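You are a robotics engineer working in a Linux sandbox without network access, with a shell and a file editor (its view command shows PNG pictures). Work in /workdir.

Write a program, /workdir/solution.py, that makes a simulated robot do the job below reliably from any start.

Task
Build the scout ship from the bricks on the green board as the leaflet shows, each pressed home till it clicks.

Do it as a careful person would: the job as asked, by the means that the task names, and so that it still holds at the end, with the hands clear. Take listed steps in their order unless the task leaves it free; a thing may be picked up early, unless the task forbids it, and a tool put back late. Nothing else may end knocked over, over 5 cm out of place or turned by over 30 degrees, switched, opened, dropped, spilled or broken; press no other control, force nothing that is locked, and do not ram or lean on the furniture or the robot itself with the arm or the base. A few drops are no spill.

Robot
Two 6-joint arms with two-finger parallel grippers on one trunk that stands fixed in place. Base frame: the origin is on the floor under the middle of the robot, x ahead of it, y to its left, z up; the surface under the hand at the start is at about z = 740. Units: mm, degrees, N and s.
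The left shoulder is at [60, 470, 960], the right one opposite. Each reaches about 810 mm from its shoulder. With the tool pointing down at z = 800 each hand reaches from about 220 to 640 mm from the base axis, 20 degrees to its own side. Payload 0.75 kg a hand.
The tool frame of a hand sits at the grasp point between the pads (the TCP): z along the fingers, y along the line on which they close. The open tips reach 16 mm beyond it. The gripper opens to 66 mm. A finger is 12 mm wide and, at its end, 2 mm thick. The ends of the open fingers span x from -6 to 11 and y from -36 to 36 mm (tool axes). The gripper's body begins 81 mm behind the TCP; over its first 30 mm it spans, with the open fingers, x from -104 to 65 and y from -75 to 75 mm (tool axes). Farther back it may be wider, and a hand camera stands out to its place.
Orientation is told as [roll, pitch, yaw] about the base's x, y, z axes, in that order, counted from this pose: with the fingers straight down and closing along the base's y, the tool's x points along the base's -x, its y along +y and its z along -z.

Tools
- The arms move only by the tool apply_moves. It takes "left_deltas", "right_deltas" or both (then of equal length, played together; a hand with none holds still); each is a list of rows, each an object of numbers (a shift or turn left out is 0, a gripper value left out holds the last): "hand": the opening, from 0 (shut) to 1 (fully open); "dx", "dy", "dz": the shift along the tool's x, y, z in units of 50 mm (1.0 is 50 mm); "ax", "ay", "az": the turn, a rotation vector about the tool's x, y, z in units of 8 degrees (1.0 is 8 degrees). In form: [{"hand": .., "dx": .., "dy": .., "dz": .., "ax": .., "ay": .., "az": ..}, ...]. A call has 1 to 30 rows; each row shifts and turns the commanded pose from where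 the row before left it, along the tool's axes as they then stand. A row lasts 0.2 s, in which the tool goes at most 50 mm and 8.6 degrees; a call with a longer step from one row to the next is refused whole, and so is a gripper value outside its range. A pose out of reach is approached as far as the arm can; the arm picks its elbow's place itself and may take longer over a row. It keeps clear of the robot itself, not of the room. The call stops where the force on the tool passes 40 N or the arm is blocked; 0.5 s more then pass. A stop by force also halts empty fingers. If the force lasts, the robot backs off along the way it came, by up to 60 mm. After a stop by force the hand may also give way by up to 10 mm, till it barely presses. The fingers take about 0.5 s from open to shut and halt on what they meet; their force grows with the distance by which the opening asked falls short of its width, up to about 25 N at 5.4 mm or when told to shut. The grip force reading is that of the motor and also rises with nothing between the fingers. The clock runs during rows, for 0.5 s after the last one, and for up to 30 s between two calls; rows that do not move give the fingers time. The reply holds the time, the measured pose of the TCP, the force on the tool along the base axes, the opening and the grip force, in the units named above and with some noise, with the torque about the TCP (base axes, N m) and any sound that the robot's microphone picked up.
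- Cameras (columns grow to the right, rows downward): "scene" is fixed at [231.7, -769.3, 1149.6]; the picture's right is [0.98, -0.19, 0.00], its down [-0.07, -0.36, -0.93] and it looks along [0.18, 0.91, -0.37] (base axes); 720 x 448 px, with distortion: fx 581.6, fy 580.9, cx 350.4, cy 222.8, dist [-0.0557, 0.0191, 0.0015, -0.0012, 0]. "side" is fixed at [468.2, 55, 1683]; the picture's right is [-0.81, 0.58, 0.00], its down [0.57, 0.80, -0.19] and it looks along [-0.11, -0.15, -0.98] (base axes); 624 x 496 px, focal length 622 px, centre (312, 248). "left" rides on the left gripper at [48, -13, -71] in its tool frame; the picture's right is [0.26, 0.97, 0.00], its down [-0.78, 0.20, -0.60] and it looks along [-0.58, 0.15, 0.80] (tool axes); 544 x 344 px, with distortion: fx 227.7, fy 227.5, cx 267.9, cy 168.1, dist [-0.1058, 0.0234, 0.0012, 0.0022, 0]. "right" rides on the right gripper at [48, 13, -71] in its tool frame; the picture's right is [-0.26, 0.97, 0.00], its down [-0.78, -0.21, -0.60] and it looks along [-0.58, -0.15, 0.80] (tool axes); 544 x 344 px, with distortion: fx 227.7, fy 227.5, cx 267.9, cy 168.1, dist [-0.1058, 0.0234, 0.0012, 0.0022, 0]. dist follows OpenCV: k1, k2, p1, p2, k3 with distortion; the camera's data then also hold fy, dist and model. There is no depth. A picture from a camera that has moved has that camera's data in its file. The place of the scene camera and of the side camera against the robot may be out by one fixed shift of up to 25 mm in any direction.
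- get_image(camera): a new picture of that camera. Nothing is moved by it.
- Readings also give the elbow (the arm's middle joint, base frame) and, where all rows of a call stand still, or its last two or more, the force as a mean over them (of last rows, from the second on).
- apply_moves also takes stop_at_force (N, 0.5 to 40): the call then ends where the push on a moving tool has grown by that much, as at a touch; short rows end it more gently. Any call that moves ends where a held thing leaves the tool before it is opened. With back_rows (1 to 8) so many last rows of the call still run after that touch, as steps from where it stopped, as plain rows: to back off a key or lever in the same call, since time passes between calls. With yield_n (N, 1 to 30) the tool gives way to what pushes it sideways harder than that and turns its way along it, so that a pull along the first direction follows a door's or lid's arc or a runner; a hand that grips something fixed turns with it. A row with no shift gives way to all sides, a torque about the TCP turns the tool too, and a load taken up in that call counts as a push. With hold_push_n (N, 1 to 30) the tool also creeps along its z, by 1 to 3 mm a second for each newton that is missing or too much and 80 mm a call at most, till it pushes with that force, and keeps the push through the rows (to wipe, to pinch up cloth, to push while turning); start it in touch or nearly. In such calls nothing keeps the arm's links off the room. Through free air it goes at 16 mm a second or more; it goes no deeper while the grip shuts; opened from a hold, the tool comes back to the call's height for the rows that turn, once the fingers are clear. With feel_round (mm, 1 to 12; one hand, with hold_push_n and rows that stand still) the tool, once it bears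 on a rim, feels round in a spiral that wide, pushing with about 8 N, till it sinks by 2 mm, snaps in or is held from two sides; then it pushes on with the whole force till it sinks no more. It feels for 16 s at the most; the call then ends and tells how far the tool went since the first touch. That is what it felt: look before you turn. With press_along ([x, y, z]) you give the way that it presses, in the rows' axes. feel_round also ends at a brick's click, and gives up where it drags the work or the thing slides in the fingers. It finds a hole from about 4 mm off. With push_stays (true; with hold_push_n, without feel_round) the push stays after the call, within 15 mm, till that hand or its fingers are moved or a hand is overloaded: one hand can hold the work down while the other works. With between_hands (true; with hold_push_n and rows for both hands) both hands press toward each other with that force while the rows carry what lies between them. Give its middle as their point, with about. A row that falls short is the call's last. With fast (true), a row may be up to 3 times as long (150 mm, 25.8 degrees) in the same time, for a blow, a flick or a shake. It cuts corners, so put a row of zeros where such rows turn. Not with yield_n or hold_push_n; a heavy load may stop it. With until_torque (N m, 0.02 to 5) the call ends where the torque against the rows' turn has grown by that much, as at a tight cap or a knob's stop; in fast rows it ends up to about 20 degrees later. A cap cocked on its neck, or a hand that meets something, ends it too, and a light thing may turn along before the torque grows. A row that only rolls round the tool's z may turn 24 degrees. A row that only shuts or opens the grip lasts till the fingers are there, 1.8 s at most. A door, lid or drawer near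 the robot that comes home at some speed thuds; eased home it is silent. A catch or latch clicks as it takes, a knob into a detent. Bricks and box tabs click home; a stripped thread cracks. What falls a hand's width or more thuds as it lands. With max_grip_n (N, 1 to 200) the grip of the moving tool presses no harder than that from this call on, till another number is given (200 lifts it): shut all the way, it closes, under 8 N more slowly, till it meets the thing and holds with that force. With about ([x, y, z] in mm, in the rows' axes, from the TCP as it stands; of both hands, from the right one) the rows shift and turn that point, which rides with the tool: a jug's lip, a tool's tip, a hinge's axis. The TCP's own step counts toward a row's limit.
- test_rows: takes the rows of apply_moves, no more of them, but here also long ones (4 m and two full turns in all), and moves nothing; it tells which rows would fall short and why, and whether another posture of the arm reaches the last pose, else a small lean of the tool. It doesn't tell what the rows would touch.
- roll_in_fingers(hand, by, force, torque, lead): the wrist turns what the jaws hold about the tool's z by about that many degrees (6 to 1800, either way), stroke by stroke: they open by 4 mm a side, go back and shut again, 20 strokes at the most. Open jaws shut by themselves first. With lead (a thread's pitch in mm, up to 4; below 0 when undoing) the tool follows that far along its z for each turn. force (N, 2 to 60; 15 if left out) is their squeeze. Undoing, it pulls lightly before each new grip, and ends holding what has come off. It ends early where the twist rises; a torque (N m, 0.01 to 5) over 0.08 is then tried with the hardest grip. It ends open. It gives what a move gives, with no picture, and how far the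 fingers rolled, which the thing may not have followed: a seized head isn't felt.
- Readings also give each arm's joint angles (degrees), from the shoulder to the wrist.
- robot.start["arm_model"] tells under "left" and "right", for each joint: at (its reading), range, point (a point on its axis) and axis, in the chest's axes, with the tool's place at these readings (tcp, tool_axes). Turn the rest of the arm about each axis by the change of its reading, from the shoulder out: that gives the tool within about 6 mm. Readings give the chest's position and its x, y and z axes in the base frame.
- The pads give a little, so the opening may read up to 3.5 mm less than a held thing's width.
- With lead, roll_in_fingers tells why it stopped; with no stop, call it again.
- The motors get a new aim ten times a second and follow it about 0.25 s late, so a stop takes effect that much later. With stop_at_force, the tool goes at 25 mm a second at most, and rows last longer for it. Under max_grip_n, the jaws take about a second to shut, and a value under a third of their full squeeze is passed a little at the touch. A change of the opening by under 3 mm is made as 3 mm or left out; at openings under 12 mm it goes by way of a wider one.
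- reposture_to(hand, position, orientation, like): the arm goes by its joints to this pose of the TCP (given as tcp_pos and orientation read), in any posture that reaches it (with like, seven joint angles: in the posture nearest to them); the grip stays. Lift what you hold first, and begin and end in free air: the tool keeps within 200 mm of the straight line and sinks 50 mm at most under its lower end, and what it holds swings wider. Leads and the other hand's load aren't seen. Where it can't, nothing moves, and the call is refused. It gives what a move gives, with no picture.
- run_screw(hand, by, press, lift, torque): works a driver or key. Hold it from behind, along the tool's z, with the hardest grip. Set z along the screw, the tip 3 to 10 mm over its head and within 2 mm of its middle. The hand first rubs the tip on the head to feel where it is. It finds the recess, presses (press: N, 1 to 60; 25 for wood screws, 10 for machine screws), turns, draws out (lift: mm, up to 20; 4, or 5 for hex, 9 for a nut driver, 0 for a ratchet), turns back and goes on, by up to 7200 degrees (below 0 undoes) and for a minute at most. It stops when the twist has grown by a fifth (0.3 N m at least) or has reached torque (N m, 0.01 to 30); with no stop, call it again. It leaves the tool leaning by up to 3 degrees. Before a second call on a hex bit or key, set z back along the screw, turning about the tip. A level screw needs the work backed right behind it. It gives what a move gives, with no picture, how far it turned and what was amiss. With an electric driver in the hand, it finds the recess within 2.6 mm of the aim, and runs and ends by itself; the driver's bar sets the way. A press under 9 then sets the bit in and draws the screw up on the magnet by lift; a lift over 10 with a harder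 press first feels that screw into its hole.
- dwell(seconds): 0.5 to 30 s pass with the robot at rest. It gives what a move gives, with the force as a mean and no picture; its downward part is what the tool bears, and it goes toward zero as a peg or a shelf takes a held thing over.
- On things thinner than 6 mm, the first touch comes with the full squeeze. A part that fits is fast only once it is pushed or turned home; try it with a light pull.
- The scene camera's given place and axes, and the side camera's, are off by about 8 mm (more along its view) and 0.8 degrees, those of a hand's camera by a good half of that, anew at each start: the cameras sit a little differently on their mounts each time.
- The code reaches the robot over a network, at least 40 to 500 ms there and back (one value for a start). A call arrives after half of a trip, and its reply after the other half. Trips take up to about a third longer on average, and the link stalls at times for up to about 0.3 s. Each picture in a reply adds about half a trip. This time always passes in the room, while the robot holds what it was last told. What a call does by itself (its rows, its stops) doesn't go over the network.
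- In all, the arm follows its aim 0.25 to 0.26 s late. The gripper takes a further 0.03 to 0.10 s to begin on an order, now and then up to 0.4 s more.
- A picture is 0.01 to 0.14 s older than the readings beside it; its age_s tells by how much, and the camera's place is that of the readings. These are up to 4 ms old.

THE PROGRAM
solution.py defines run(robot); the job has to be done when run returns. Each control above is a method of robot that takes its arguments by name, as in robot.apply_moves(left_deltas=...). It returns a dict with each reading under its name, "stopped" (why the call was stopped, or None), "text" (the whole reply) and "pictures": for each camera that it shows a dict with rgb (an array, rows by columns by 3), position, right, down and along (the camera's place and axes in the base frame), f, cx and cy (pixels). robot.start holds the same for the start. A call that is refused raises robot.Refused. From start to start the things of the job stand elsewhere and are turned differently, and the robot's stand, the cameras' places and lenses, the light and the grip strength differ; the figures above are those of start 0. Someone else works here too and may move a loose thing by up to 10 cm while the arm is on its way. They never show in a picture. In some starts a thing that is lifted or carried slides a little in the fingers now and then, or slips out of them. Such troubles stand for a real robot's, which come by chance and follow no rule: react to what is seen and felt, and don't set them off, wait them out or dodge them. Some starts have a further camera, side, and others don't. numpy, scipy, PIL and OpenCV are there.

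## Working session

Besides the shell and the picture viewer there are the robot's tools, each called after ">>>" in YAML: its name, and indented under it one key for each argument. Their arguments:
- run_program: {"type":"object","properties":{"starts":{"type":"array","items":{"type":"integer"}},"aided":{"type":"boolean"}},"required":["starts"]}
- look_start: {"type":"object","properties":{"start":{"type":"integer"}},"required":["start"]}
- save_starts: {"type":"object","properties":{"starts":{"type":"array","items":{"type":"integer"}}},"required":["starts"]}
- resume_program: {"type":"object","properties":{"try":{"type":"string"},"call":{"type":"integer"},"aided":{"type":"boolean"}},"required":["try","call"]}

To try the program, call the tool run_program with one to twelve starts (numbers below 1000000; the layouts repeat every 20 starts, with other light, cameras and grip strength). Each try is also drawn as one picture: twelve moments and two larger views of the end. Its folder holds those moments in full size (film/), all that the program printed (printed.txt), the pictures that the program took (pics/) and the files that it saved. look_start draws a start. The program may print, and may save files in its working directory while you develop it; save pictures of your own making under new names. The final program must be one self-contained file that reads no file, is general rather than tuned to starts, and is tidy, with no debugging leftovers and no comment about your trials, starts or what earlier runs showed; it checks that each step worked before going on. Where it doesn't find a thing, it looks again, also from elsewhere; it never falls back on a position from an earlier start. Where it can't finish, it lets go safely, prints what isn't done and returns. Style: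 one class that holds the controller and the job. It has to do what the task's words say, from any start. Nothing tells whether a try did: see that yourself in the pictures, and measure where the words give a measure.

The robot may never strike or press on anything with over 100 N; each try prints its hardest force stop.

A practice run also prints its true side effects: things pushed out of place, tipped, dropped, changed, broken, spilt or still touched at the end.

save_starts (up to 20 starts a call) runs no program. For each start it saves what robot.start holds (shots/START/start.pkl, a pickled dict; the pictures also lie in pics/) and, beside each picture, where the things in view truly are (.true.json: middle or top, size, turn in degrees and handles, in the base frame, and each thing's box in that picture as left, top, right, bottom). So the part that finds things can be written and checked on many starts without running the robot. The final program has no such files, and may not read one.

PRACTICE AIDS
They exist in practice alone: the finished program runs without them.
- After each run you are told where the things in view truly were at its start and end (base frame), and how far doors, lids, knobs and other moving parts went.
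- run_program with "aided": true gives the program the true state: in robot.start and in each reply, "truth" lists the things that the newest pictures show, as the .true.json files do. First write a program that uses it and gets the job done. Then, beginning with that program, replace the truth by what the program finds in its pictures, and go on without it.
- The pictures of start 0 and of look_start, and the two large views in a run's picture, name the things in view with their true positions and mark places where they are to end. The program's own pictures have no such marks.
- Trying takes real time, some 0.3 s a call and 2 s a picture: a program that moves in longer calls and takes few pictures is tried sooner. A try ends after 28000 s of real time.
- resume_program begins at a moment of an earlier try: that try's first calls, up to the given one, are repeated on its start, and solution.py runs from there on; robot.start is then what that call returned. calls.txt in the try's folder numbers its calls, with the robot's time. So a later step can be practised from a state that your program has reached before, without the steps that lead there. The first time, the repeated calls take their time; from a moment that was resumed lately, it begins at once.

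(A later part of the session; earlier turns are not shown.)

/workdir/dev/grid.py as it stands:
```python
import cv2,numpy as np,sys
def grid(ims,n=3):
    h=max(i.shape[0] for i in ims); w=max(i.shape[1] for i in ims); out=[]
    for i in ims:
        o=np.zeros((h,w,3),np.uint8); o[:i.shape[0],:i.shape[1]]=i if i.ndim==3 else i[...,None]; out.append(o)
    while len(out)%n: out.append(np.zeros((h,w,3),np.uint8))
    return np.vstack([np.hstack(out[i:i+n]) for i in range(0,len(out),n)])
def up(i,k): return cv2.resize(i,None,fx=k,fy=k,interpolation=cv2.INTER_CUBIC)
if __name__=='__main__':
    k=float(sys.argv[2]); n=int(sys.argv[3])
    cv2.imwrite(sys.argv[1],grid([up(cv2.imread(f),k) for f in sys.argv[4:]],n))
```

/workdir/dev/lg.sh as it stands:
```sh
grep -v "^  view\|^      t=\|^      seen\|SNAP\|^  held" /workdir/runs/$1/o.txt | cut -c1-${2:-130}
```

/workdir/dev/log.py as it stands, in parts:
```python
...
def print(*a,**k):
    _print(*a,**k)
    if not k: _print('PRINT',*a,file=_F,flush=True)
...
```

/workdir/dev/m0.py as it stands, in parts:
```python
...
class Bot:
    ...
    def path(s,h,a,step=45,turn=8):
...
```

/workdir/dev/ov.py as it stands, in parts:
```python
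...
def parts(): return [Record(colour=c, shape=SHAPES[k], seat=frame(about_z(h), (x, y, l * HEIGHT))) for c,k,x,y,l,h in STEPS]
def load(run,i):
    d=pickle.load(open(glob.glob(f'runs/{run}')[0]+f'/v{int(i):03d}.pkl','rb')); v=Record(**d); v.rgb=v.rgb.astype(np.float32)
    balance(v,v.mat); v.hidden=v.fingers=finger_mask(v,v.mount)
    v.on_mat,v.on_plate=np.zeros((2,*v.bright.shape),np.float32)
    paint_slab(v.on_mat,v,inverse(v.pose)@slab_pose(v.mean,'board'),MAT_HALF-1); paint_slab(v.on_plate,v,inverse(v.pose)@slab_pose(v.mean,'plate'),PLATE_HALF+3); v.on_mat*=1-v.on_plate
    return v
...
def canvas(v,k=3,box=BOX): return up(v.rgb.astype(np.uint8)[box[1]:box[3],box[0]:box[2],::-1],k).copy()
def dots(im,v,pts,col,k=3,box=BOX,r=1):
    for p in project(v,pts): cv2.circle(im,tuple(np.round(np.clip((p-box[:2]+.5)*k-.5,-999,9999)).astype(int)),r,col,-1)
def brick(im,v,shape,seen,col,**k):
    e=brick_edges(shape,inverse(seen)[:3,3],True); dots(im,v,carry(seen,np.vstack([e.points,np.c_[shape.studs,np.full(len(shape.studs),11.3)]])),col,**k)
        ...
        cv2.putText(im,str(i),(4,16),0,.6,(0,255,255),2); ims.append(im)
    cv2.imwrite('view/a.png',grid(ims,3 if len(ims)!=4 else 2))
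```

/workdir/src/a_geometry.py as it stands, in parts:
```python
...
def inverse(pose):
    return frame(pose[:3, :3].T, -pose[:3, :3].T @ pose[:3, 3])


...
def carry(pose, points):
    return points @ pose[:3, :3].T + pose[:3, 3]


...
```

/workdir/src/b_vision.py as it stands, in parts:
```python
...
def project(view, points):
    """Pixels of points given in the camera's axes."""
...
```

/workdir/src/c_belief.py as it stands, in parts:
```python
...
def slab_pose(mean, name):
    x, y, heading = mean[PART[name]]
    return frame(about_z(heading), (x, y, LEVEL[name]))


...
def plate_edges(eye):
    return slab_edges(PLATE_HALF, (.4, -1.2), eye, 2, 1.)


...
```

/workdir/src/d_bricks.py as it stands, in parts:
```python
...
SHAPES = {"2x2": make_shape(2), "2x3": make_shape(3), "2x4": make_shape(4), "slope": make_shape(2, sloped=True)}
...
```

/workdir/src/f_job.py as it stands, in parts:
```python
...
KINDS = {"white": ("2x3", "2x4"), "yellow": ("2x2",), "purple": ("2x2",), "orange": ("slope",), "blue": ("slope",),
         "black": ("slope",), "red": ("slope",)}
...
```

>>> run_program:
  starts: [21,22,23,24,26,27,28,29,30,34,36,37]

```text
start 21: the program ran to its end; ended at 356 s after 195 calls; force stops 0; side effects: none; picture: runs/026_start21/film.png
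truly, at the start (base frame, mm): grey base plate middle [331.0, -110.0, 750.0], turned -89.0 degrees; white two-by-four brick middle [256.0, -66.0, 748.0], turned -87.0 degrees; yellow two-by-two brick middle [277.0, 87.0, 753.0], turned -19.0 degrees; orange two-by-two sloped brick middle [436.0, -183.0, 754.0], turned 158.0 degrees; blue two-by-two sloped brick middle [350.0, 140.0, 746.0], turned 96.0 degrees; blue two-by-two sloped brick middle [428.0, -78.0, 754.0], turned -95.0 degrees; white two-by-three brick middle [360.0, -6.0, 754.0], turned 146.0 degrees; black two-by-two sloped brick middle [335.0, -217.0, 754.0], turned 72.0 degrees; red two-by-two sloped brick middle [375.0, -181.0, 754.0], turned 141.0 degrees; building board middle [380.0, -110.0, 744.0], turned -90.0 degrees; purple two-by-two brick middle [306.0, 40.0, 754.0], turned -86.0 degrees; scout ship leaflet middle [656.0, -58.0, 873.0], turned -79.0 degrees
truly, at the end (base frame, mm): grey base plate middle [331.0, -110.0, 750.0], turned -89.0 degrees; white two-by-four brick middle [256.0, -66.0, 748.0], turned -87.0 degrees; yellow two-by-two brick middle [277.0, 87.0, 753.0], turned -19.0 degrees; orange two-by-two sloped brick middle [436.0, -183.0, 754.0], turned 158.0 degrees; blue two-by-two sloped brick middle [350.0, 140.0, 746.0], turned 96.0 degrees; blue two-by-two sloped brick middle [428.0, -78.0, 754.0], turned -95.0 degrees; white two-by-three brick middle [360.0, -6.0, 754.0], turned 146.0 degrees; black two-by-two sloped brick middle [335.0, -217.0, 754.0], turned 72.0 degrees; red two-by-two sloped brick middle [375.0, -181.0, 754.0], turned 141.0 degrees; building board middle [380.0, -110.0, 744.0], turned -90.0 degrees; purple two-by-two brick middle [306.0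, 40.0, 754.0], turned -86.0 degrees
white brick: the white brick isn't where it was
white brick: the white brick isn't where it was
white brick: the white brick isn't where it was
white brick: the white brick isn't where it was
white brick: the white brick isn't where it was
white brick: the white brick isn't where it was
white brick: the white brick isn't where it was
white brick: the white brick isn't where it was
white brick: the white brick isn't where it was
white brick: the white brick isn't where it was
white brick: the white brick isn't where it was
white brick: the white brick isn't where it was
the white brick could not be built in
Not done: these bricks are not built in: white, yellow, orange, blue, blue, white, black, red.

start 22: the program ran to its end; ended at 1085 s after 673 calls; force stops 1, the hardest at 44 N; side effects: scout on the floor; scout on the floor; scout on the floor; picture: runs/026_start22/film.png
truly, at the start (base frame, mm): grey base plate middle [425.0, 24.0, 750.0], turned 160.0 degrees; white two-by-four brick middle [509.0, -129.0, 754.0], turned -116.0 degrees; yellow two-by-two brick middle [347.0, 171.0, 746.0], turned -168.0 degrees; orange two-by-two sloped brick middle [417.0, -52.0, 754.0], turned 127.0 degrees; blue two-by-two sloped brick middle [438.0, 262.0, 746.0], turned -82.0 degrees; blue two-by-two sloped brick middle [530.0, 55.0, 754.0], turned 64.0 degrees; white two-by-three brick middle [405.0, -116.0, 754.0], turned -88.0 degrees; black two-by-two sloped brick middle [468.0, 104.0, 754.0], turned 90.0 degrees; red two-by-two sloped brick middle [535.0, -31.0, 754.0], turned 133.0 degrees; purple two-by-two brick middle [406.0, 141.0, 754.0], turned -86.0 degrees; building board middle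 [480.0, -10.0, 744.0], turned -90.0 degrees
truly, at the end (base frame, mm): grey base plate middle [308.0, 242.0, 12.0], turned -150.0 degrees; white two-by-four brick middle [294.0, 234.0, 6.0], turned -150.0 degrees; yellow two-by-two brick middle [315.0, 246.0, 6.0], turned 30.0 degrees; orange two-by-two sloped brick middle [268.0, 22.0, 746.0], turned -40.0 degrees; blue two-by-two sloped brick middle [438.0, 262.0, 746.0], turned -82.0 degrees; blue two-by-two sloped brick middle [529.0, 56.0, 754.0], turned 64.0 degrees; white two-by-three brick middle [404.0, -115.0, 754.0], turned -88.0 degrees; black two-by-two sloped brick middle [467.0, 104.0, 754.0], turned 90.0 degrees; red two-by-two sloped brick middle [534.0, -30.0, 754.0], turned 133.0 degrees; purple two-by-two brick middle [405.0, 141.0, 754.0], turned -86.0 degrees
orange brick: the plate isn't where it was
orange brick: the plate wasn't found
orange brick: the plate wasn't found
orange brick: the plate wasn't found
orange brick: the plate wasn't found
orange brick: the plate wasn't found
orange brick: the plate wasn't found
orange brick: the plate wasn't found
orange brick: the plate wasn't found
orange brick: the plate wasn't found
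orange brick: the plate wasn't found
the orange brick could not be built in
Not done: these bricks are not built in: orange, blue, blue, white, black, red.

start 23: the program ran to its end; ended at 807 s after 565 calls; force stops 0; side effects: none; picture: runs/026_start23/film.png
truly, at the start (base frame, mm): grey base plate middle [431.0, -10.0, 750.0], turned -89.0 degrees; white two-by-four brick middle [458.0, -117.0, 754.0], turned -91.0 degrees; yellow two-by-two brick middle [476.0, 173.0, 754.0], turned -170.0 degrees; orange two-by-two sloped brick middle [509.0, -9.0, 754.0], turned 88.0 degrees; blue two-by-two sloped brick middle [577.0, 124.0, 754.0], turned 55.0 degrees; blue two-by-two sloped brick middle [515.0, -42.0, 754.0], turned -132.0 degrees; white two-by-three brick middle [368.0, -68.0, 751.0], turned 3.0 degrees; black two-by-two sloped brick middle [394.0, 85.0, 754.0], turned -128.0 degrees; red two-by-two sloped brick middle [457.0, 66.0, 754.0], turned -37.0 degrees; building board middle [480.0, -10.0, 744.0], turned -90.0 degrees; purple two-by-two brick middle [406.0, 140.0, 754.0], turned -86.0 degrees; scout ship leaflet middle [767.0, -45.0, 873.0], turned -92.0 degrees
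truly, at the end (base frame, mm): grey base plate middle [419.0, -14.0, 750.0], turned -87.0 degrees; white two-by-four brick middle [420.0, -30.0, 757.0], turned 93.0 degrees; yellow two-by-two brick middle [418.0, -6.0, 757.0], turned 3.0 degrees; orange two-by-two sloped brick middle [417.0, 10.0, 757.0], turned 93.0 degrees; blue two-by-two sloped brick middle [436.0, -29.0, 757.0], turned 4.0 degrees; blue two-by-two sloped brick middle [404.0, -31.0, 757.0], turned -177.0 degrees; white two-by-three brick middle [420.0, -34.0, 766.0], turned 93.0 degrees; black two-by-two sloped brick middle [419.0, -14.0, 766.0], turned 93.0 degrees; red two-by-two sloped brick middle [420.0, -38.0, 776.0], turned 93.0 degrees; purple two-by-two brick middle [406.0, 140.0, 754.0], turned -86.0 degrees
orange brick: something is in the orange brick's way
orange brick: the orange brick isn't where it was
blue brick: something is in the blue brick's way
The scout ship is built.

start 24: the program ran to its end; ended at 1557 s after 935 calls; force stops 0; side effects: none; picture: runs/026_start24/film.png
truly, at the start (base frame, mm): grey base plate middle [332.0, -123.0, 750.0], turned -88.0 degrees; white two-by-four brick middle [257.0, -106.0, 748.0], turned 83.0 degrees; yellow two-by-two brick middle [346.0, 133.0, 746.0], turned 146.0 degrees; orange two-by-two sloped brick middle [363.0, -38.0, 754.0], turned -56.0 degrees; blue two-by-two sloped brick middle [296.0, 100.0, 746.0], turned 74.0 degrees; blue two-by-two sloped brick middle [428.0, -196.0, 754.0], turned 31.0 degrees; white two-by-three brick middle [261.0, -153.0, 749.0], turned 109.0 degrees; black two-by-two sloped brick middle [279.0, -50.0, 754.0], turned -36.0 degrees; red two-by-two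 sloped brick middle [324.0, -55.0, 754.0], turned 3.0 degrees; purple two-by-two brick middle [306.0, 27.0, 754.0], turned -86.0 degrees; building board middle [381.0, -123.0, 744.0], turned -90.0 degrees; scout ship leaflet middle [634.0, -158.0, 873.0], turned -83.0 degrees
truly, at the end (base frame, mm): grey base plate middle [253.0, -115.0, 748.0], turned -152.0 degrees; white two-by-four brick middle [238.0, -123.0, 753.0], turned -152.0 degrees; yellow two-by-two brick middle [259.0, -112.0, 755.0], turned -62.0 degrees; orange two-by-two sloped brick middle [273.0, -104.0, 756.0], turned 28.0 degrees; blue two-by-two sloped brick middle [246.0, -137.0, 753.0], turned -62.0 degrees; blue two-by-two sloped brick middle [231.0, -109.0, 752.0], turned 118.0 degrees; white two-by-three brick middle [234.0, -125.0, 762.0], turned 28.0 degrees; black two-by-two sloped brick middle [251.0, -115.0, 765.0], turned 28.0 degrees; red two-by-two sloped brick middle [324.0, -56.0, 754.0], turned 3.0 degrees; building board middle [381.0, -123.0, 744.0], turned -90.0 degrees; scout ship leaflet middle [634.0, -158.0, 873.0], turned -83.0 degrees
white brick: the plate isn't where it was
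yellow brick: it isn't where it was
black brick: the black brick doesn't get over its seat
black brick: the plate isn't where it was
black brick: the plate wasn't found
black brick: the right hand was stopped on its way
black brick: the plate wasn't found
black brick: the plate wasn't found
black brick: the plate wasn't found
black brick: the plate wasn't found
black brick: the plate wasn't found
black brick: the plate wasn't found
black brick: the plate wasn't found
black brick: the plate wasn't found
black brick: the plate wasn't found
the black brick could not be built in
Not done: these bricks are not built in: black, red.

start 26: the program ran to its end; ended at 706 s after 471 calls; force stops 0; side effects: none; picture: runs/026_start26/film.png
truly, at the start (base frame, mm): grey base plate middle [381.0, -60.0, 750.0], turned -89.0 degrees; white two-by-four brick middle [344.0, -130.0, 754.0], turned 118.0 degrees; yellow two-by-two brick middle [338.0, 172.0, 746.0], turned -28.0 degrees; orange two-by-two sloped brick middle [389.0, 13.0, 754.0], turned 39.0 degrees; blue two-by-two sloped brick middle [423.0, 149.0, 749.0], turned 115.0 degrees; blue two-by-two sloped brick middle [479.0, -93.0, 754.0], turned 77.0 degrees; white two-by-three brick middle [319.0, -83.0, 752.0], turned -150.0 degrees; black two-by-two sloped brick middle [414.0, 48.0, 754.0], turned -38.0 degrees; red two-by-two sloped brick middle [472.0, -132.0, 754.0], turned 28.0 degrees; building board middle [430.0, -60.0, 744.0], turned -90.0 degrees; purple two-by-two brick middle [356.0, 90.0, 754.0], turned -86.0 degrees; scout ship leaflet middle [698.0, -124.0, 873.0], turned -96.0 degrees
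truly, at the end (base frame, mm): grey base plate middle [376.0, -63.0, 750.0], turned -90.0 degrees; white two-by-four brick middle [376.0, -79.0, 757.0], turned 90.0 degrees; yellow two-by-two brick middle [376.0, -55.0, 757.0], turned -180.0 degrees; orange two-by-two sloped brick middle [375.0, -39.0, 757.0], turned 90.0 degrees; blue two-by-two sloped brick middle [392.0, -79.0, 757.0], turned 0.0 degrees; blue two-by-two sloped brick middle [360.0, -79.0, 757.0], turned -180.0 degrees; white two-by-three brick middle [376.0, -83.0, 766.0], turned 90.0 degrees; black two-by-two sloped brick middle [376.0, -63.0, 766.0], turned 90.0 degrees; red two-by-two sloped brick middle [376.0, -87.0, 776.0], turned 90.0 degrees; purple two-by-two brick middle [356.0, 90.0, 754.0], turned -86.0 degrees; building board middle [430.0, -61.0, 744.0], turned -90.0 degrees
black brick: something is in the black brick's way
The scout ship is built.

start 27: the program ran to its end; ended at 770 s after 528 calls; force stops 0; side effects: none; picture: runs/026_start27/film.png
truly, at the start (base frame, mm): grey base plate middle [331.0, -110.0, 750.0], turned -89.0 degrees; white two-by-four brick middle [384.0, -221.0, 754.0], turned 171.0 degrees; yellow two-by-two brick middle [366.0, 133.0, 746.0], turned 92.0 degrees; orange two-by-two sloped brick middle [397.0, -123.0, 754.0], turned -13.0 degrees; blue two-by-two sloped brick middle [428.0, 165.0, 746.0], turned -166.0 degrees; blue two-by-two sloped brick middle [372.0, -38.0, 754.0], turned -158.0 degrees; white two-by-three brick middle [269.0, -3.0, 752.0], turned 66.0 degrees; black two-by-two sloped brick middle [267.0, -65.0, 751.0], turned -127.0 degrees; red two-by-two sloped brick middle [440.0,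 -173.0, 754.0], turned 22.0 degrees; building board middle [380.0, -110.0, 744.0], turned -90.0 degrees; purple two-by-two brick middle [306.0, 40.0, 754.0], turned -86.0 degrees; scout ship leaflet middle [636.0, -217.0, 873.0], turned -82.0 degrees
truly, at the end (base frame, mm): grey base plate middle [326.0, -120.0, 750.0], turned -91.0 degrees; white two-by-four brick middle [326.0, -136.0, 757.0], turned 89.0 degrees; yellow two-by-two brick middle [326.0, -112.0, 757.0], turned -91.0 degrees; orange two-by-two sloped brick middle [327.0, -96.0, 757.0], turned 89.0 degrees; blue two-by-two sloped brick middle [342.0, -136.0, 757.0], turned -1.0 degrees; blue two-by-two sloped brick middle [310.0, -135.0, 757.0], turned 179.0 degrees; white two-by-three brick middle [269.0, -3.0, 752.0], turned 64.0 degrees; black two-by-two sloped brick middle [267.0, -65.0, 751.0], turned -129.0 degrees; red two-by-two sloped brick middle [440.0, -173.0, 754.0], turned 22.0 degrees; building board middle [380.0, -110.0, 744.0], turned -90.0 degrees; scout ship leaflet middle [636.0, -217.0, 873.0], turned -82.0 degrees; purple two-by-two brick middle [306.0, 40.0, 754.0], turned -86.0 degrees
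white brick: the white brick isn't where it was
white brick: the white brick isn't where it was
white brick: the white brick isn't where it was
white brick: the white brick isn't where it was
white brick: the white brick isn't where it was
white brick: the white brick isn't where it was
white brick: the white brick isn't where it was
white brick: the white brick isn't where it was
white brick: the white brick isn't where it was
white brick: the white brick isn't where it was
white brick: the white brick isn't where it was
white brick: the white brick isn't where it was
the white brick could not be built in
Not done: these bricks are not built in: white, black, red.

start 28: the program ran to its end; ended at 901 s after 665 calls; force stops 0; side effects: none; picture: runs/026_start28/film.png
truly, at the start (base frame, mm): grey base plate middle [331.0, -110.0, 750.0], turned -89.0 degrees; white two-by-four brick middle [393.0, -227.0, 754.0], turned -95.0 degrees; yellow two-by-two brick middle [406.0, 95.0, 750.0], turned 138.0 degrees; orange two-by-two sloped brick middle [441.0, -50.0, 754.0], turned 55.0 degrees; blue two-by-two sloped brick middle [302.0, 160.0, 746.0], turned 72.0 degrees; blue two-by-two sloped brick middle [383.0, -46.0, 754.0], turned -32.0 degrees; white two-by-three brick middle [411.0, -6.0, 754.0], turned -84.0 degrees; black two-by-two sloped brick middle [258.0, -59.0, 748.0], turned 97.0 degrees; red two-by-two sloped brick middle [413.0, -188.0, 754.0], turned 179.0 degrees; building board middle [380.0, -110.0, 744.0], turned -90.0 degrees; purple two-by-two brick middle [306.0, 40.0, 754.0], turned -86.0 degrees; scout ship leaflet middle [638.0, -115.0, 873.0], turned -87.0 degrees
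truly, at the end (base frame, mm): grey base plate middle [334.0, -120.0, 750.0], turned -87.0 degrees; white two-by-four brick middle [335.0, -136.0, 757.0], turned -87.0 degrees; yellow two-by-two brick middle [334.0, -112.0, 757.0], turned 93.0 degrees; orange two-by-two sloped brick middle [333.0, -96.0, 757.0], turned 93.0 degrees; blue two-by-two sloped brick middle [351.0, -135.0, 757.0], turned 3.0 degrees; blue two-by-two sloped brick middle [319.0, -136.0, 757.0], turned -177.0 degrees; white two-by-three brick middle [335.0, -140.0, 766.0], turned 93.0 degrees; black two-by-two sloped brick middle [334.0, -120.0, 766.0], turned 93.0 degrees; red two-by-two sloped brick middle [336.0, -143.0, 776.0], turned 93.0 degrees; building board middle [381.0, -110.0, 744.0], turned -90.0 degrees; purple two-by-two brick middle [307.0, 40.0, 754.0], turned -86.0 degrees
blue brick: the right hand was stopped on its way
white brick: no white brick of the right kind was found
white brick: the white brick can't be built in as it sits in the fingers
The scout ship is built.

start 29: the program ran to its end; ended at 800 s after 463 calls; force stops 1, the hardest at 41 N; side effects: none; picture: runs/026_start29/film.png
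truly, at the start (base frame, mm): grey base plate middle [416.0, 116.0, 750.0], turned 161.0 degrees; white two-by-four brick middle [458.0, -17.0, 754.0], turned -91.0 degrees; yellow two-by-two brick middle [473.0, 215.0, 754.0], turned 149.0 degrees; orange two-by-two sloped brick middle [515.0, 5.0, 754.0], turned 125.0 degrees; blue two-by-two sloped brick middle [507.0, 262.0, 754.0], turned 11.0 degrees; blue two-by-two sloped brick middle [453.0, 47.0, 754.0], turned -122.0 degrees; white two-by-three brick middle [405.0, -16.0, 754.0], turned -88.0 degrees; black two-by-two sloped brick middle [509.0, 195.0, 754.0], turned 95.0 degrees; red two-by-two sloped brick middle [493.0, 47.0, 754.0], turned 147.0 degrees; purple two-by-two brick middle [406.0, 240.0, 754.0], turned -86.0 degrees; building board middle [480.0, 90.0, 744.0], turned -90.0 degrees; scout ship leaflet middle [753.0, 63.0, 873.0], turned -91.0 degrees
truly, at the end (base frame, mm): grey base plate middle [442.0, 123.0, 750.0], turned -160.0 degrees; white two-by-four brick middle [427.0, 118.0, 757.0], turned -160.0 degrees; yellow two-by-two brick middle [473.0, 214.0, 754.0], turned 149.0 degrees; orange two-by-two sloped brick middle [515.0, 4.0, 754.0], turned 125.0 degrees; blue two-by-two sloped brick middle [507.0, 261.0, 754.0], turned 12.0 degrees; blue two-by-two sloped brick middle [453.0, 46.0, 754.0], turned -122.0 degrees; white two-by-three brick middle [405.0, -16.0, 754.0], turned -88.0 degrees; black two-by-two sloped brick middle [510.0, 194.0, 754.0], turned 95.0 degrees; red two-by-two sloped brick middle [493.0, 46.0, 754.0], turned 147.0 degrees; purple two-by-two brick middle [406.0, 240.0, 754.0], turned -86.0 degrees; building board middle [480.0, 89.0, 744.0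], turned -90.0 degrees
white brick: the plate isn't where it was
the white brick could not be built in
Not done: these bricks are not built in: white, yellow, orange, blue, blue, white, black, red.

start 30: the program ran to its end; ended at 683 s after 572 calls; force stops 0; side effects: none; picture: runs/026_start30/film.png
truly, at the start (base frame, mm): grey base plate middle [378.0, -1.0, 750.0], turned 142.0 degrees; white two-by-four brick middle [457.0, -156.0, 754.0], turned 41.0 degrees; yellow two-by-two brick middle [313.0, 130.0, 748.0], turned 7.0 degrees; orange two-by-two sloped brick middle [399.0, -118.0, 754.0], turned -39.0 degrees; blue two-by-two sloped brick middle [426.0, 176.0, 746.0], turned 66.0 degrees; blue two-by-two sloped brick middle [428.0, -74.0, 754.0], turned -114.0 degrees; white two-by-three brick middle [355.0, -166.0, 754.0], turned -88.0 degrees; black two-by-two sloped brick middle [336.0, -80.0, 754.0], turned 138.0 degrees; red two-by-two sloped brick middle [377.0, -77.0, 754.0], turned -146.0 degrees; purple two-by-two brick middle [356.0, 90.0, 754.0], turned -86.0 degrees; building board middle [430.0, -60.0, 744.0], turned -90.0 degrees; scout ship leaflet middle [664.0, -113.0, 873.0], turned -88.0 degrees
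truly, at the end (base frame, mm): grey base plate middle [362.0, 11.0, 750.0], turned 144.0 degrees; white two-by-four brick middle [350.0, 21.0, 757.0], turned -36.0 degrees; yellow two-by-two brick middle [369.0, 6.0, 757.0], turned -126.0 degrees; orange two-by-two sloped brick middle [382.0, -3.0, 757.0], turned -36.0 degrees; blue two-by-two sloped brick middle [340.0, 8.0, 757.0], turned -126.0 degrees; blue two-by-two sloped brick middle [359.0, 33.0, 757.0], turned 54.0 degrees; white two-by-three brick middle [346.0, 23.0, 766.0], turned -36.0 degrees; black two-by-two sloped brick middle [362.0, 11.0, 766.0], turned -36.0 degrees; red two-by-two sloped brick middle [343.0, 25.0, 776.0], turned -36.0 degrees; purple two-by-two brick middle [357.0, 91.0, 754.0], turned -86.0 degrees; building board middle [430.0, -59.0, 744.0], turned -90.0 degrees
blue brick: something is in the blue brick's way
red brick: the red brick can't be built in as it sits in the fingers
The scout ship is built.

start 34: the program ran to its end; ended at 749 s after 554 calls; force stops 5, the hardest at 49 N; side effects: none; picture: runs/026_start34/film.png
truly, at the start (base frame, mm): grey base plate middle [298.0, -170.0, 750.0], turned -134.0 degrees; white two-by-four brick middle [241.0, -265.0, 754.0], turned -136.0 degrees; yellow two-by-two brick middle [399.0, 3.0, 754.0], turned -55.0 degrees; orange two-by-two sloped brick middle [360.0, -190.0, 754.0], turned 86.0 degrees; blue two-by-two sloped brick middle [325.0, -11.0, 743.0], turned -158.0 degrees; blue two-by-two sloped brick middle [418.0, -197.0, 754.0], turned -51.0 degrees; white two-by-three brick middle [306.0, -69.0, 750.0], turned -3.0 degrees; black two-by-two sloped brick middle [427.0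, -152.0, 754.0], turned 50.0 degrees; red two-by-two sloped brick middle [346.0, -235.0, 754.0], turned -133.0 degrees; scout ship leaflet middle [487.0, -395.0, 873.0], turned -137.0 degrees; purple two-by-two brick middle [386.0, -46.0, 754.0], turned -131.0 degrees; building board middle [332.0, -205.0, 744.0], turned -135.0 degrees
truly, at the end (base frame, mm): grey base plate middle [297.0, -172.0, 750.0], turned -133.0 degrees; white two-by-four brick middle [286.0, -183.0, 757.0], turned -133.0 degrees; yellow two-by-two brick middle [303.0, -166.0, 757.0], turned 137.0 degrees; orange two-by-two sloped brick middle [314.0, -154.0, 757.0], turned 47.0 degrees; blue two-by-two sloped brick middle [298.0, -194.0, 757.0], turned -43.0 degrees; blue two-by-two sloped brick middle [275.0, -173.0, 757.0], turned 137.0 degrees; white two-by-three brick middle [284.0, -186.0, 766.0], turned 47.0 degrees; black two-by-two sloped brick middle [297.0, -172.0, 766.0], turned 47.0 degrees; red two-by-two sloped brick middle [281.0, -189.0, 776.0], turned 47.0 degrees; scout ship leaflet middle [487.0, -395.0, 873.0], turned -137.0 degrees; building board middle [332.0, -205.0, 744.0], turned -135.0 degrees; purple two-by-two brick middle [386.0, -46.0, 754.0], turned -131.0 degrees
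The scout ship is built.

start 36: the program ran to its end; ended at 4142 s after 2319 calls; force stops 2, the hardest at 49 N; side effects: none; picture: runs/026_start36/film.png
truly, at the start (base frame, mm): grey base plate middle [331.0, 90.0, 750.0], turned -89.0 degrees; white two-by-four brick middle [394.0, -17.0, 754.0], turned -44.0 degrees; yellow two-by-two brick middle [427.0, 342.0, 746.0], turned 150.0 degrees; orange two-by-two sloped brick middle [388.0, 93.0, 754.0], turned 7.0 degrees; blue two-by-two sloped brick middle [324.0, 283.0, 754.0], turned -159.0 degrees; blue two-by-two sloped brick middle [434.0, 73.0, 754.0], turned 35.0 degrees; white two-by-three brick middle [257.0, -31.0, 748.0], turned -79.0 degrees; black two-by-two sloped brick middle [309.0, 182.0, 754.0], turned 174.0 degrees; red two-by-two sloped brick middle [376.0, 27.0, 754.0], turned -4.0 degrees; building board middle [380.0, 90.0, 744.0], turned -90.0 degrees; purple two-by-two brick middle [306.0, 241.0, 754.0], turned -86.0 degrees; scout ship leaflet middle [652.0, 141.0, 873.0], turned -80.0 degrees
truly, at the end (base frame, mm): grey base plate middle [321.0, 82.0, 750.0], turned -94.0 degrees; white two-by-four brick middle [320.0, 66.0, 757.0], turned -94.0 degrees; yellow two-by-two brick middle [322.0, 90.0, 757.0], turned -94.0 degrees; orange two-by-two sloped brick middle [323.0, 106.0, 757.0], turned 86.0 degrees; blue two-by-two sloped brick middle [336.0, 65.0, 757.0], turned -4.0 degrees; blue two-by-two sloped brick middle [304.0, 67.0, 757.0], turned 176.0 degrees; white two-by-three brick middle [396.0, 60.0, 754.0], turned -69.0 degrees; black two-by-two sloped brick middle [309.0, 181.0, 754.0], turned 174.0 degrees; red two-by-two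 sloped brick middle [292.0, -27.0, 754.0], turned -7.0 degrees; purple two-by-two brick middle [306.0, 239.0, 754.0], turned -86.0 degrees; building board middle [380.0, 89.0, 744.0], turned -90.0 degrees
orange brick: no hand reaches the orange brick's seat
blue brick: the blue brick doesn't get over its seat
white brick: the white brick isn't where it was
white brick: the white brick isn't where it was
white brick: no white brick of the right kind was found
white brick: no white brick of the right kind was found
white brick: no white brick of the right kind was found
white brick: no white brick of the right kind was found
white brick: no white brick of the right kind was found
white brick: no white brick of the right kind was found
white brick: no white brick of the right kind was found
white brick: no white brick of the right kind was found
white brick: no white brick of the right kind was found
the white brick could not be built in
Not done: these bricks are not built in: white, black, red.

start 37: the program ran to its end; ended at 690 s after 513 calls; force stops 0; side effects: none; picture: runs/026_start37/film.png
truly, at the start (base frame, mm): grey base plate middle [381.0, -10.0, 750.0], turned -89.0 degrees; white two-by-four brick middle [317.0, -95.0, 751.0], turned 57.0 degrees; yellow two-by-two brick middle [438.0, 227.0, 746.0], turned -130.0 degrees; orange two-by-two sloped brick middle [426.0, -81.0, 754.0], turned 67.0 degrees; blue two-by-two sloped brick middle [334.0, 195.0, 750.0], turned 99.0 degrees; blue two-by-two sloped brick middle [485.0, 76.0, 754.0], turned 19.0 degrees; white two-by-three brick middle [417.0, 81.0, 754.0], turned -104.0 degrees; black two-by-two sloped brick middle [304.0, 54.0, 748.0], turned -23.0 degrees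; red two-by-two sloped brick middle [459.0, 33.0, 754.0], turned -79.0 degrees; purple two-by-two brick middle [356.0, 140.0, 754.0], turned -86.0 degrees; building board middle [430.0, -10.0, 744.0], turned -90.0 degrees; scout ship leaflet middle [680.0, -113.0, 873.0], turned -96.0 degrees
truly, at the end (base frame, mm): grey base plate middle [387.0, -11.0, 750.0], turned -86.0 degrees; white two-by-four brick middle [388.0, -27.0, 757.0], turned 94.0 degrees; yellow two-by-two brick middle [387.0, -3.0, 757.0], turned 94.0 degrees; orange two-by-two sloped brick middle [386.0, 13.0, 757.0], turned 94.0 degrees; blue two-by-two sloped brick middle [404.0, -26.0, 757.0], turned 4.0 degrees; blue two-by-two sloped brick middle [373.0, -28.0, 757.0], turned -176.0 degrees; white two-by-three brick middle [389.0, -31.0, 766.0], turned -86.0 degrees; black two-by-two sloped brick middle [387.0, -11.0, 767.0], turned 94.0 degrees; red two-by-two sloped brick middle [389.0, -35.0, 776.0], turned 94.0 degrees; purple two-by-two brick middle [356.0, 140.0, 754.0], turned -86.0 degrees
The scout ship is built.
```

```bash
cd /workdir; awk 'NR%8==1' /tmp/load.txt | head -20; ls -l --time-style=full-iso runs/026_start*/o.txt runs/026_start*/v000.pkl | awk '{print $7,$9}' | cut -c1-5,28- | paste - - ; df -h /workdir | tail -1; dev/lg.sh 026_start21 | head -14;  dev/lg.sh 026_start27 | grep -A12 "===== white \[-20"
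```

```text
08:31:17 0.30 0.10 0.08 3/130 5230 1
08:39:17 0.78 0.97 0.55 3/188 5394 49
08:47:17 0.94 0.78 0.60 1/184 5454 45
08:55:18 0.26 0.71 0.69 1/151 5561 19
09:03:18 0.37 0.34 0.49 2/144 5630 13
09:11:18 0.11 0.16 0.33 2/136 5690 9
09:19:18 0.05 0.09 0.22 2/132 5751 5
09:27:18 0.02 0.04 0.14 2/132 5802 5
09:35:18 0.09 0.06 0.09 2/132 5853 5
09:43:18 0.09 0.05 0.07 1/131 5902 5
09:51:19 0.00 0.02 0.04 1/131 5953 5
09:59:19 0.07 0.05 0.03 2/132 6004 5
10:07:19 0.07 0.07 0.03 2/132 6054 5
08:40_start21/o.txt	08:32_start21/v000.pkl
09:04_start22/o.txt	08:33_start22/v000.pkl
08:54_start23/o.txt	08:32_start23/v000.pkl
09:15_start24/o.txt	08:32_start24/v000.pkl
08:52_start26/o.txt	08:33_start26/v000.pkl
08:54_start27/o.txt	08:32_start27/v000.pkl
08:56_start28/o.txt	08:32_start28/v000.pkl
08:52_start29/o.txt	08:32_start29/v000.pkl
08:50_start30/o.txt	08:32_start30/v000.pkl
08:55_start34/o.txt	08:32_start34/v000.pkl
10:10_start36/o.txt	08:33_start36/v000.pkl
08:51_start37/o.txt	08:33_start37/v000.pkl
/dev/vda        252G  5.0G   77G   7% /
    t=5 ['taken']
    t=10 ['taken']
LOCATE_PLATE t=10
===== white [-16.   0.   0.] t=60
  fit white [258.24 -68.11 752.  ] None
  fit white [362.95  -8.6  753.72] (133, 268, False, 0, 145)
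  fit white [258.73 -67.31 748.17] (100, 239, False, 90, -88)
TAKE t=86 white right cost 43 open 46 tooltilt 0 q [  65.   37.   97.   -0.   44. -122.] want [ -9.35   0.   -14.49  69.39  69.39 
PRINT white brick: the white brick isn't where it was
RECOVER t=93
SEARCH t=96
  fit white [258.75 -67.08 748.22] (93, 244, False, 90, -87)
TAKE t=109 white right cost 43 open 46 tooltilt 1 q [  65.   37.   97.   -0.   43. -123.] want [ -9.35   0.   -14.48  69.44  69.44
PRINT white brick: the white brick isn't where it was
===== white [-20.    0.    9.6] t=491
TAKE t=491 white right cost 15 open 38 tooltilt 16 q [64. 38. 94.  1. 33. 91.] want [ -2.36   0.   -18.77 -21.32 -21.32  88.15]
PRINT white brick: the white brick isn't where it was
RECOVER t=496
SEARCH t=498
  fit white [273.05  -4.08 752.3 ] (42, 378, False, 35, 64)
TAKE t=511 white right cost 16 open 38 tooltilt 17 q [65. 37. 95. -0. 32. 94.] want [ -2.05   0.   -18.6  -24.62 -24.62  87.53]
PRINT white brick: the white brick isn't where it was
RECOVER t=519
SEARCH t=521
  fit white [273.04  -3.74 752.15] (44, 373, False, 35, 64)
TAKE t=535 white right cost 15 open 38 tooltilt 16 q [65. 38. 95. -0. 33. 94.] want [ -2.07   0.   -18.61 -24.34 -24.34  87.59]
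PRINT white brick: the white brick isn't where it was
```

```bash
cd /workdir && grep -B1 "PRINT white brick" runs/026_start21/o.txt | grep view | head -2 | cut -c1-60; grep -B1 "PRINT white brick" runs/026_start27/o.txt | grep view | head -2| cut -c1-60; grep -B1 "isn't where it was" runs/026_start36/o.txt runs/026_start23/o.txt | grep view | cut -c1-70
cat > dev/lo.py <<'E'
"""lo.py run:id ... : views (central part, enlarged) with the fitted loose bricks drawn"""
import sys; sys.path.insert(0,'dev')
from ov import *
ims=[]; box=(120,20,400,230); k=1.8
for a in sys.argv[1:]:
    run,i=a.split(':'); v=load(run,i); im=canvas(v,k,box)
    for c,ce,p in v.loose:
        q=carry(inverse(v.pose),ce)
        if q[2]>10:
            pp=tuple(np.clip((project(v,q)-box[:2])*k,-999,9999).astype(int)); cv2.putText(im,c[:3],pp,0,.45,(255,0,255),1)
            if p is not None:
                for kind in KINDS[c][-1:] if c!='white' else KINDS[c]: brick(im,v,SHAPES[kind],inverse(v.pose)@p,(255,0,255),k=k,box=box)
    C=inverse(v.pose)@slab_pose(v.mean,'plate')
    for p in parts()[:v.built]: brick(im,v,p.shape,C@p.seat,(255,255,0),k=k,box=box)
    dots(im,v,carry(C,plate_edges(np.zeros(3)).points),(0,255,255),k=k,box=box)
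    if v.held: brick(im,v,SHAPES[v.held[1]],inverse(v.mount)@v.held[2],(0,0,255),k=k,box=box)
    cv2.putText(im,a[4:],(4,16),0,.6,(0,255,255),2); ims.append(im)
cv2.imwrite('view/a.png',grid(ims,3))
E
```

```text
  view 20 t=93 r {'b': (51, 51), 'p': (7, 8)} [ 381.72 -112.
  view 25 t=117 r {'b': (50, 50), 'p': (6, 6)} [ 381.77 -112
  view 64 t=496 r {'b': (67, 71), 'p': (40, 40)} [ 383.75 -1
  view 69 t=519 r {'b': (66, 70), 'p': (44, 44)} [ 383.79 -1
runs/026_start36/o.txt-  view 104 t=667 l {'b': (40, 40), 'p': (0, 0)}
runs/026_start36/o.txt-  view 133 t=882 l {'b': (40, 41), 'p': (0, 0)}
runs/026_start23/o.txt-  view 45 t=300 l {'b': (61, 69), 'p': (52, 53)
```

```bash
cd /workdir && python3 dev/lo.py 026_start21:19 026_start21:20 026_start27:68 026_start27:69 026_start36:103 026_start36:104
```

```text
(no output)
```

View /workdir/view/a.png

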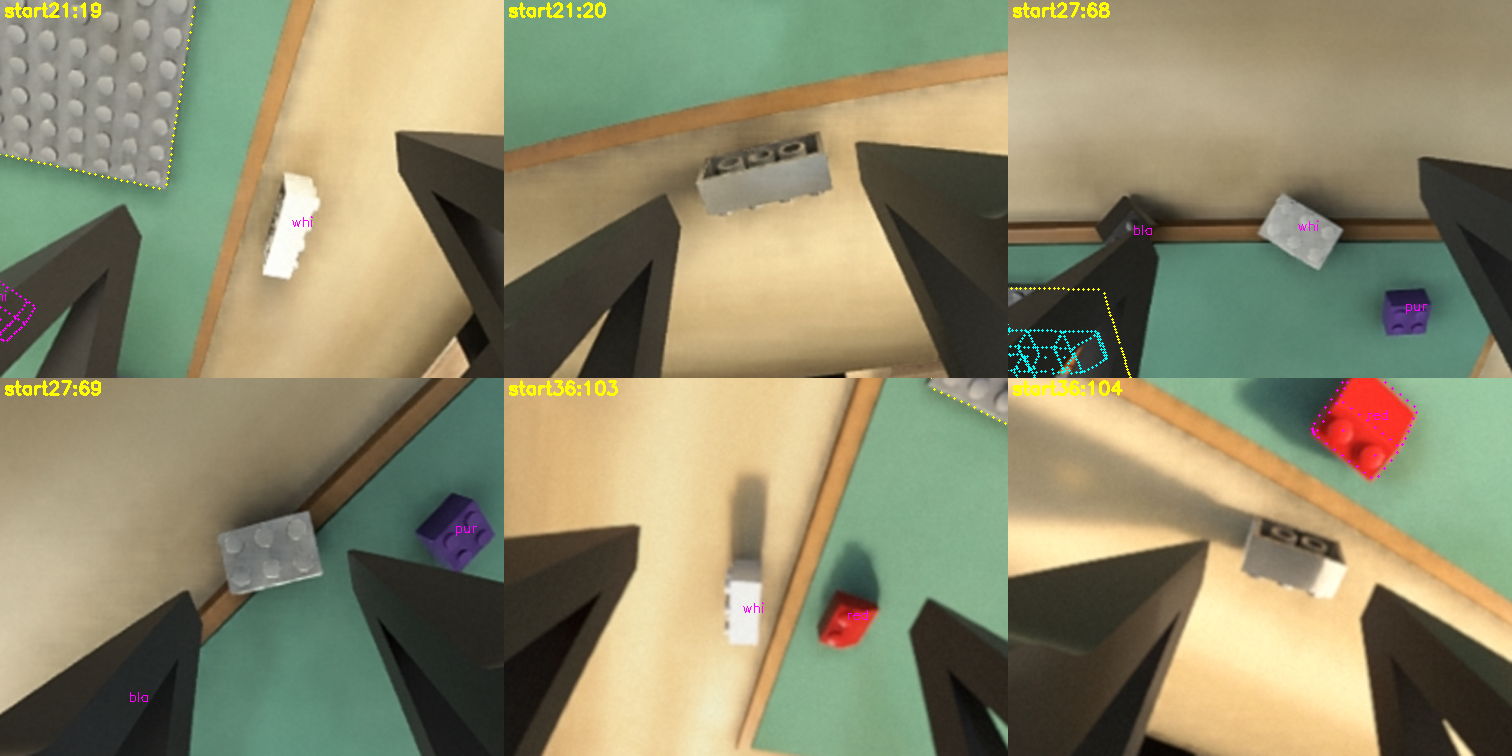

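```bash
cd /workdir && cat > dev/px.py <<'E'
import sys; sys.path.insert(0,'dev')
from ov import *
def at(run,i,pts):
    v=load(run,i); print(run,i,'mat',v.mat)
    for name,x,y in pts:
        x=int(x%504/1.8+120); y=int(y%378/1.8+20); sl=np.s_[y-1:y+2,x-1:x+2]
        print(f'   {name:10s}',v.rgb[sl].mean((0,1)).round(),np.array([v.red[sl].mean(),v.blue[sl].mean(),v.bright[sl].mean()]))
at('026_start21',20,[('brick',770,188),('table sh',690,165),('table',760,240),('mat',700,60)])
at('026_start27',69,[('brick',270,555),('table sh',215,515),('table',200,470),('mat',300,640)])
at('026_start27',68,[('brick',1290,240),('table sh',1310,195),('mat',1300,310)])
at('026_start36',104,[('brick',1275,570),('brick2',1330,578),('table sh',1200,505),('table sh2',1080,450),('table',1280,650),('mat',1480,540),('mat sh',1280,400)])
at('026_start36',103,[('brick',745,615),('brick2',745,568),('table sh',750,510),('table',680,600)])
E
python3 dev/px.py; dev/lg.sh 026_start36 | grep -A40 "===== white \[-20" | grep -v "fingers\|close goal" | cut -c1-110 | head -60;  dev/lg.sh 026_start28 | grep -A40 "===== white \[-20" | grep -v "fingers\|close goal" | cut -c1-110 | head -24
```

```text
026_start21 20 mat [122.28 167.48 135.88]
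   brick      [152. 149. 134.] [-0.02 -0.04 -0.07]
   table sh   [133. 115.  84.] [ 0.1  -0.23 -0.22]
   table      [237. 213. 162.] [ 0.06 -0.2   0.33]
   mat        [124. 170. 139.] [-0.34 -0.13  0.06]
026_start27 69 mat [106.92 157.12 137.28]
   brick      [105. 109. 107.] [-0.01 -0.03 -0.18]
   table sh   [125. 112.  86.] [ 0.13 -0.25 -0.03]
   table      [152. 139. 109.] [ 0.11 -0.24  0.15]
   mat        [ 89. 131. 112.] [-0.34 -0.16 -0.01]
026_start27 68 mat [106.92 157.12 137.28]
   brick      [173. 175. 169.] [ 0.02 -0.04  0.24]
   table sh   [76. 70. 56.] [ 0.1  -0.21 -0.53]
   mat        [ 92. 135. 115.] [-0.33 -0.16 -0.02]
026_start36 104 mat [135.32 177.72 144.4 ]
   brick      [136. 125. 110.] [-0.   -0.06 -0.43]
   brick2     [255. 251. 224.] [-0.07 -0.05  0.23]
   table sh   [137. 125. 101.] [ 0.01 -0.14 -0.42]
   table sh2  [162. 144. 112.] [ 0.03 -0.18 -0.26]
   table      [255. 243. 187.] [-0.03 -0.19  0.2 ]
   mat        [139. 179. 139.] [-0.32 -0.18 -0.09]
   mat sh     [59. 89. 82.] [-0.45 -0.02 -0.74]
026_start36 103 mat [135.32 177.72 144.4 ]
   brick      [238. 238. 234.] [-0.08  0.05  0.34]
   brick2     [131. 122. 111.] [-0.01 -0.03 -0.34]
   table sh   [138. 122.  95.] [ 0.03 -0.17 -0.3 ]
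   table      [235. 208. 155.] [ 0.04 -0.22  0.21]
===== white [-20.    0.    9.6] t=651
  fit white [263.72 -31.91 749.4 ] (40, 119, False, 96, 105)
  fit red [299.05 -28.28 753.03] (62, 146, True, 0, -4)
TAKE t=658 white left cost 59 open 38 tooltilt 1 q [-71.  53.  63.   6.  66.  94.] want [ -9.33   0.   -14.02 
PRINT white brick: the white brick isn't where it was
RECOVER t=667
SEARCH t=669
  fit white [263.85 -34.13 752.  ] None
SEARCH t=696
  fit white [263.81 -34.38 752.  ] None
SEARCH t=725
  fit white [263.96 -34.84 752.  ] None
SEARCH t=756
  fit white [260.55 -32.71 752.  ] None
SEARCH t=786
  fit white [260.55 -32.32 752.  ] None
SEARCH t=815
  fit white [263.82 -34.57 752.  ] None
SEARCH t=846
  fit white [262.34 -33.2  750.35] (62, 138, False, 78, -77)
TAKE t=876 white left cost 33 open 38 tooltilt 1 q [-71.  53.  63.   5.  65.  96.] want [ -9.25   0.   -15.46 
PRINT white brick: the white brick isn't where it was
RECOVER t=882
  fit white [260.77 -33.48 752.  ] None
SEARCH t=892
  fit white [263.72 -34.83 752.  ] None
SEARCH t=919
  fit white [262.5  -32.59 749.92] (34, 104, False, 102, 100)
TAKE t=950 white left cost 45 open 38 tooltilt 24 q [-61.  59.  55. -19.  75. -62.] want [ -9.25   0.   -15.47
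  grip 145 20 [-5.51 -0.31 -0.  ] 23.2
SET_DOWN t=985
  grip 146 8 [ 0.87  0.29 -0.  ] 23.2
  grip 147 16 [ 0.91  0.4  -0.  ] 23.2
LET_GO t=995
===== white [-20.    0.    9.6] t=562
SEARCH t=565
  fit white [415.72  -3.6  752.  ] None
SEARCH t=577
SEARCH t=590
SEARCH t=601
SEARCH t=612
SEARCH t=624
SEARCH t=635
PRINT white brick: no white brick of the right kind was found
RECOVER t=641
SEARCH t=649
SEARCH t=660
  fit white [415.59  -4.13 752.  ] None
SEARCH t=671
  fit white [415.67  -4.37 753.02] (120, 198, True, 0, -84)
TAKE t=685 white right cost 10 open 30 tooltilt 8 q [ 51.  56.  56.   4.  63. 128.] want [ -4.61   0.   -21.3 
  grip 131 19 [ 0.67  0.48 -0.17] 14.8
HOVER t=704
  grip 132 5 [ 4.2  -3.47 -0.18] 14.8
RECOVER t=710
SET_DOWN t=713
  grip 133 17 [1.14 1.19 0.04] 14.8
LET_GO t=718
```

```bash
cd /workdir && grep -B1 "fit white" runs/026_start28/o.txt | cut -c1-70 | tail -8; grep -B1 "fit white" runs/026_start36/o.txt | cut -c1-70 | sed -n '7,14p;38,48p'; grep -c "fit white" runs/026_start36/o.txt; grep -B1 -m1 "fit white" runs/026_start21/o.txt | cut -c1-70
```

```text
  view 125 t=671 r {'b': (48, 48), 'p': (55, 55)} [ 384.21 -108.34  -9
  fit white [415.59  -4.13 752.  ] None
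--
  view 129 t=685 r {'b': (46, 46), 'p': (54, 54)} [ 384.13 -108.36  -9
  fit white [415.67  -4.37 753.02] (120, 198, True, 0, -84)
--
  view 135 t=726 r {'b': (97, 97), 'p': (123, 123)} [ 384.24 -108.4   
  fit white [ 412.71 -127.74  752.96] (160, 312, True, 0, 80)
  view 108 t=696 l {'b': (56, 56), 'p': (46, 46)} [386.33  88.56 -89.7
  fit white [263.85 -34.13 752.  ] None
--
  view 112 t=725 l {'b': (55, 55), 'p': (45, 45)} [386.27  88.55 -89.7
  fit white [263.81 -34.38 752.  ] None
--
  view 116 t=756 l {'b': (53, 53), 'p': (44, 44)} [386.33  88.47 -89.7
  fit white [263.96 -34.84 752.  ] None
12
  view 15 t=68 r {'b': (85, 86), 'p': (58, 66)} [ 382.49 -112.38  -90.
  fit white [258.24 -68.11 752.  ] None
```

```bash
cd /workdir && grep -B1 "fit white" runs/026_start28/o.txt | grep -B1 None | cut -c1-50; grep "view 15[0-9] \|view 16[0-9] \|SEARCH t=10\|LET_GO t=995" runs/026_start36/o.txt | cut -c1-20,60-120 | head; python3 dev/lo.py 026_start28:124 026_start28:125 026_start36:107 026_start36:108 026_start21:14 026_start21:15  026_start36:148 026_start36:149 026_start36:151
```

```text
  fit orange [445.51 -47.75 753.09] (89, 78, True,
  fit white [420.24  -8.69 752.  ] None
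--
  view 93 t=577 r {'b': (47, 47), 'p': (53, 53)} [
  fit white [415.72  -3.6  752.  ] None
--
  view 125 t=671 r {'b': (48, 48), 'p': (55, 55)} 
  fit white [415.59  -4.13 752.  ] None
LET_GO t=995
SEARCH t=1001
  view 150 t=1008 l   88.28 -89.8  327.09  80.32  85.98] 3
  view 151 t=1009 l  88.28 -89.78 326.96  80.35  85.93] 3
  view 152 t=1011 l .28  88.28 -89.77 327.02  80.3   85.97] 3
  view 153 t=1019 r  87.79 -89.87 326.37  79.75  85.86] 4
  view 154 t=1026 l 3  87.84 -89.87 326.47  79.78  85.91] 3
SEARCH t=1026
  view 155 t=1027 l .62  87.84 -89.87 326.52  79.76  85.92] 3
  view 156 t=1032 l  87.78 -89.87 326.43  79.79  85.95] 3
```

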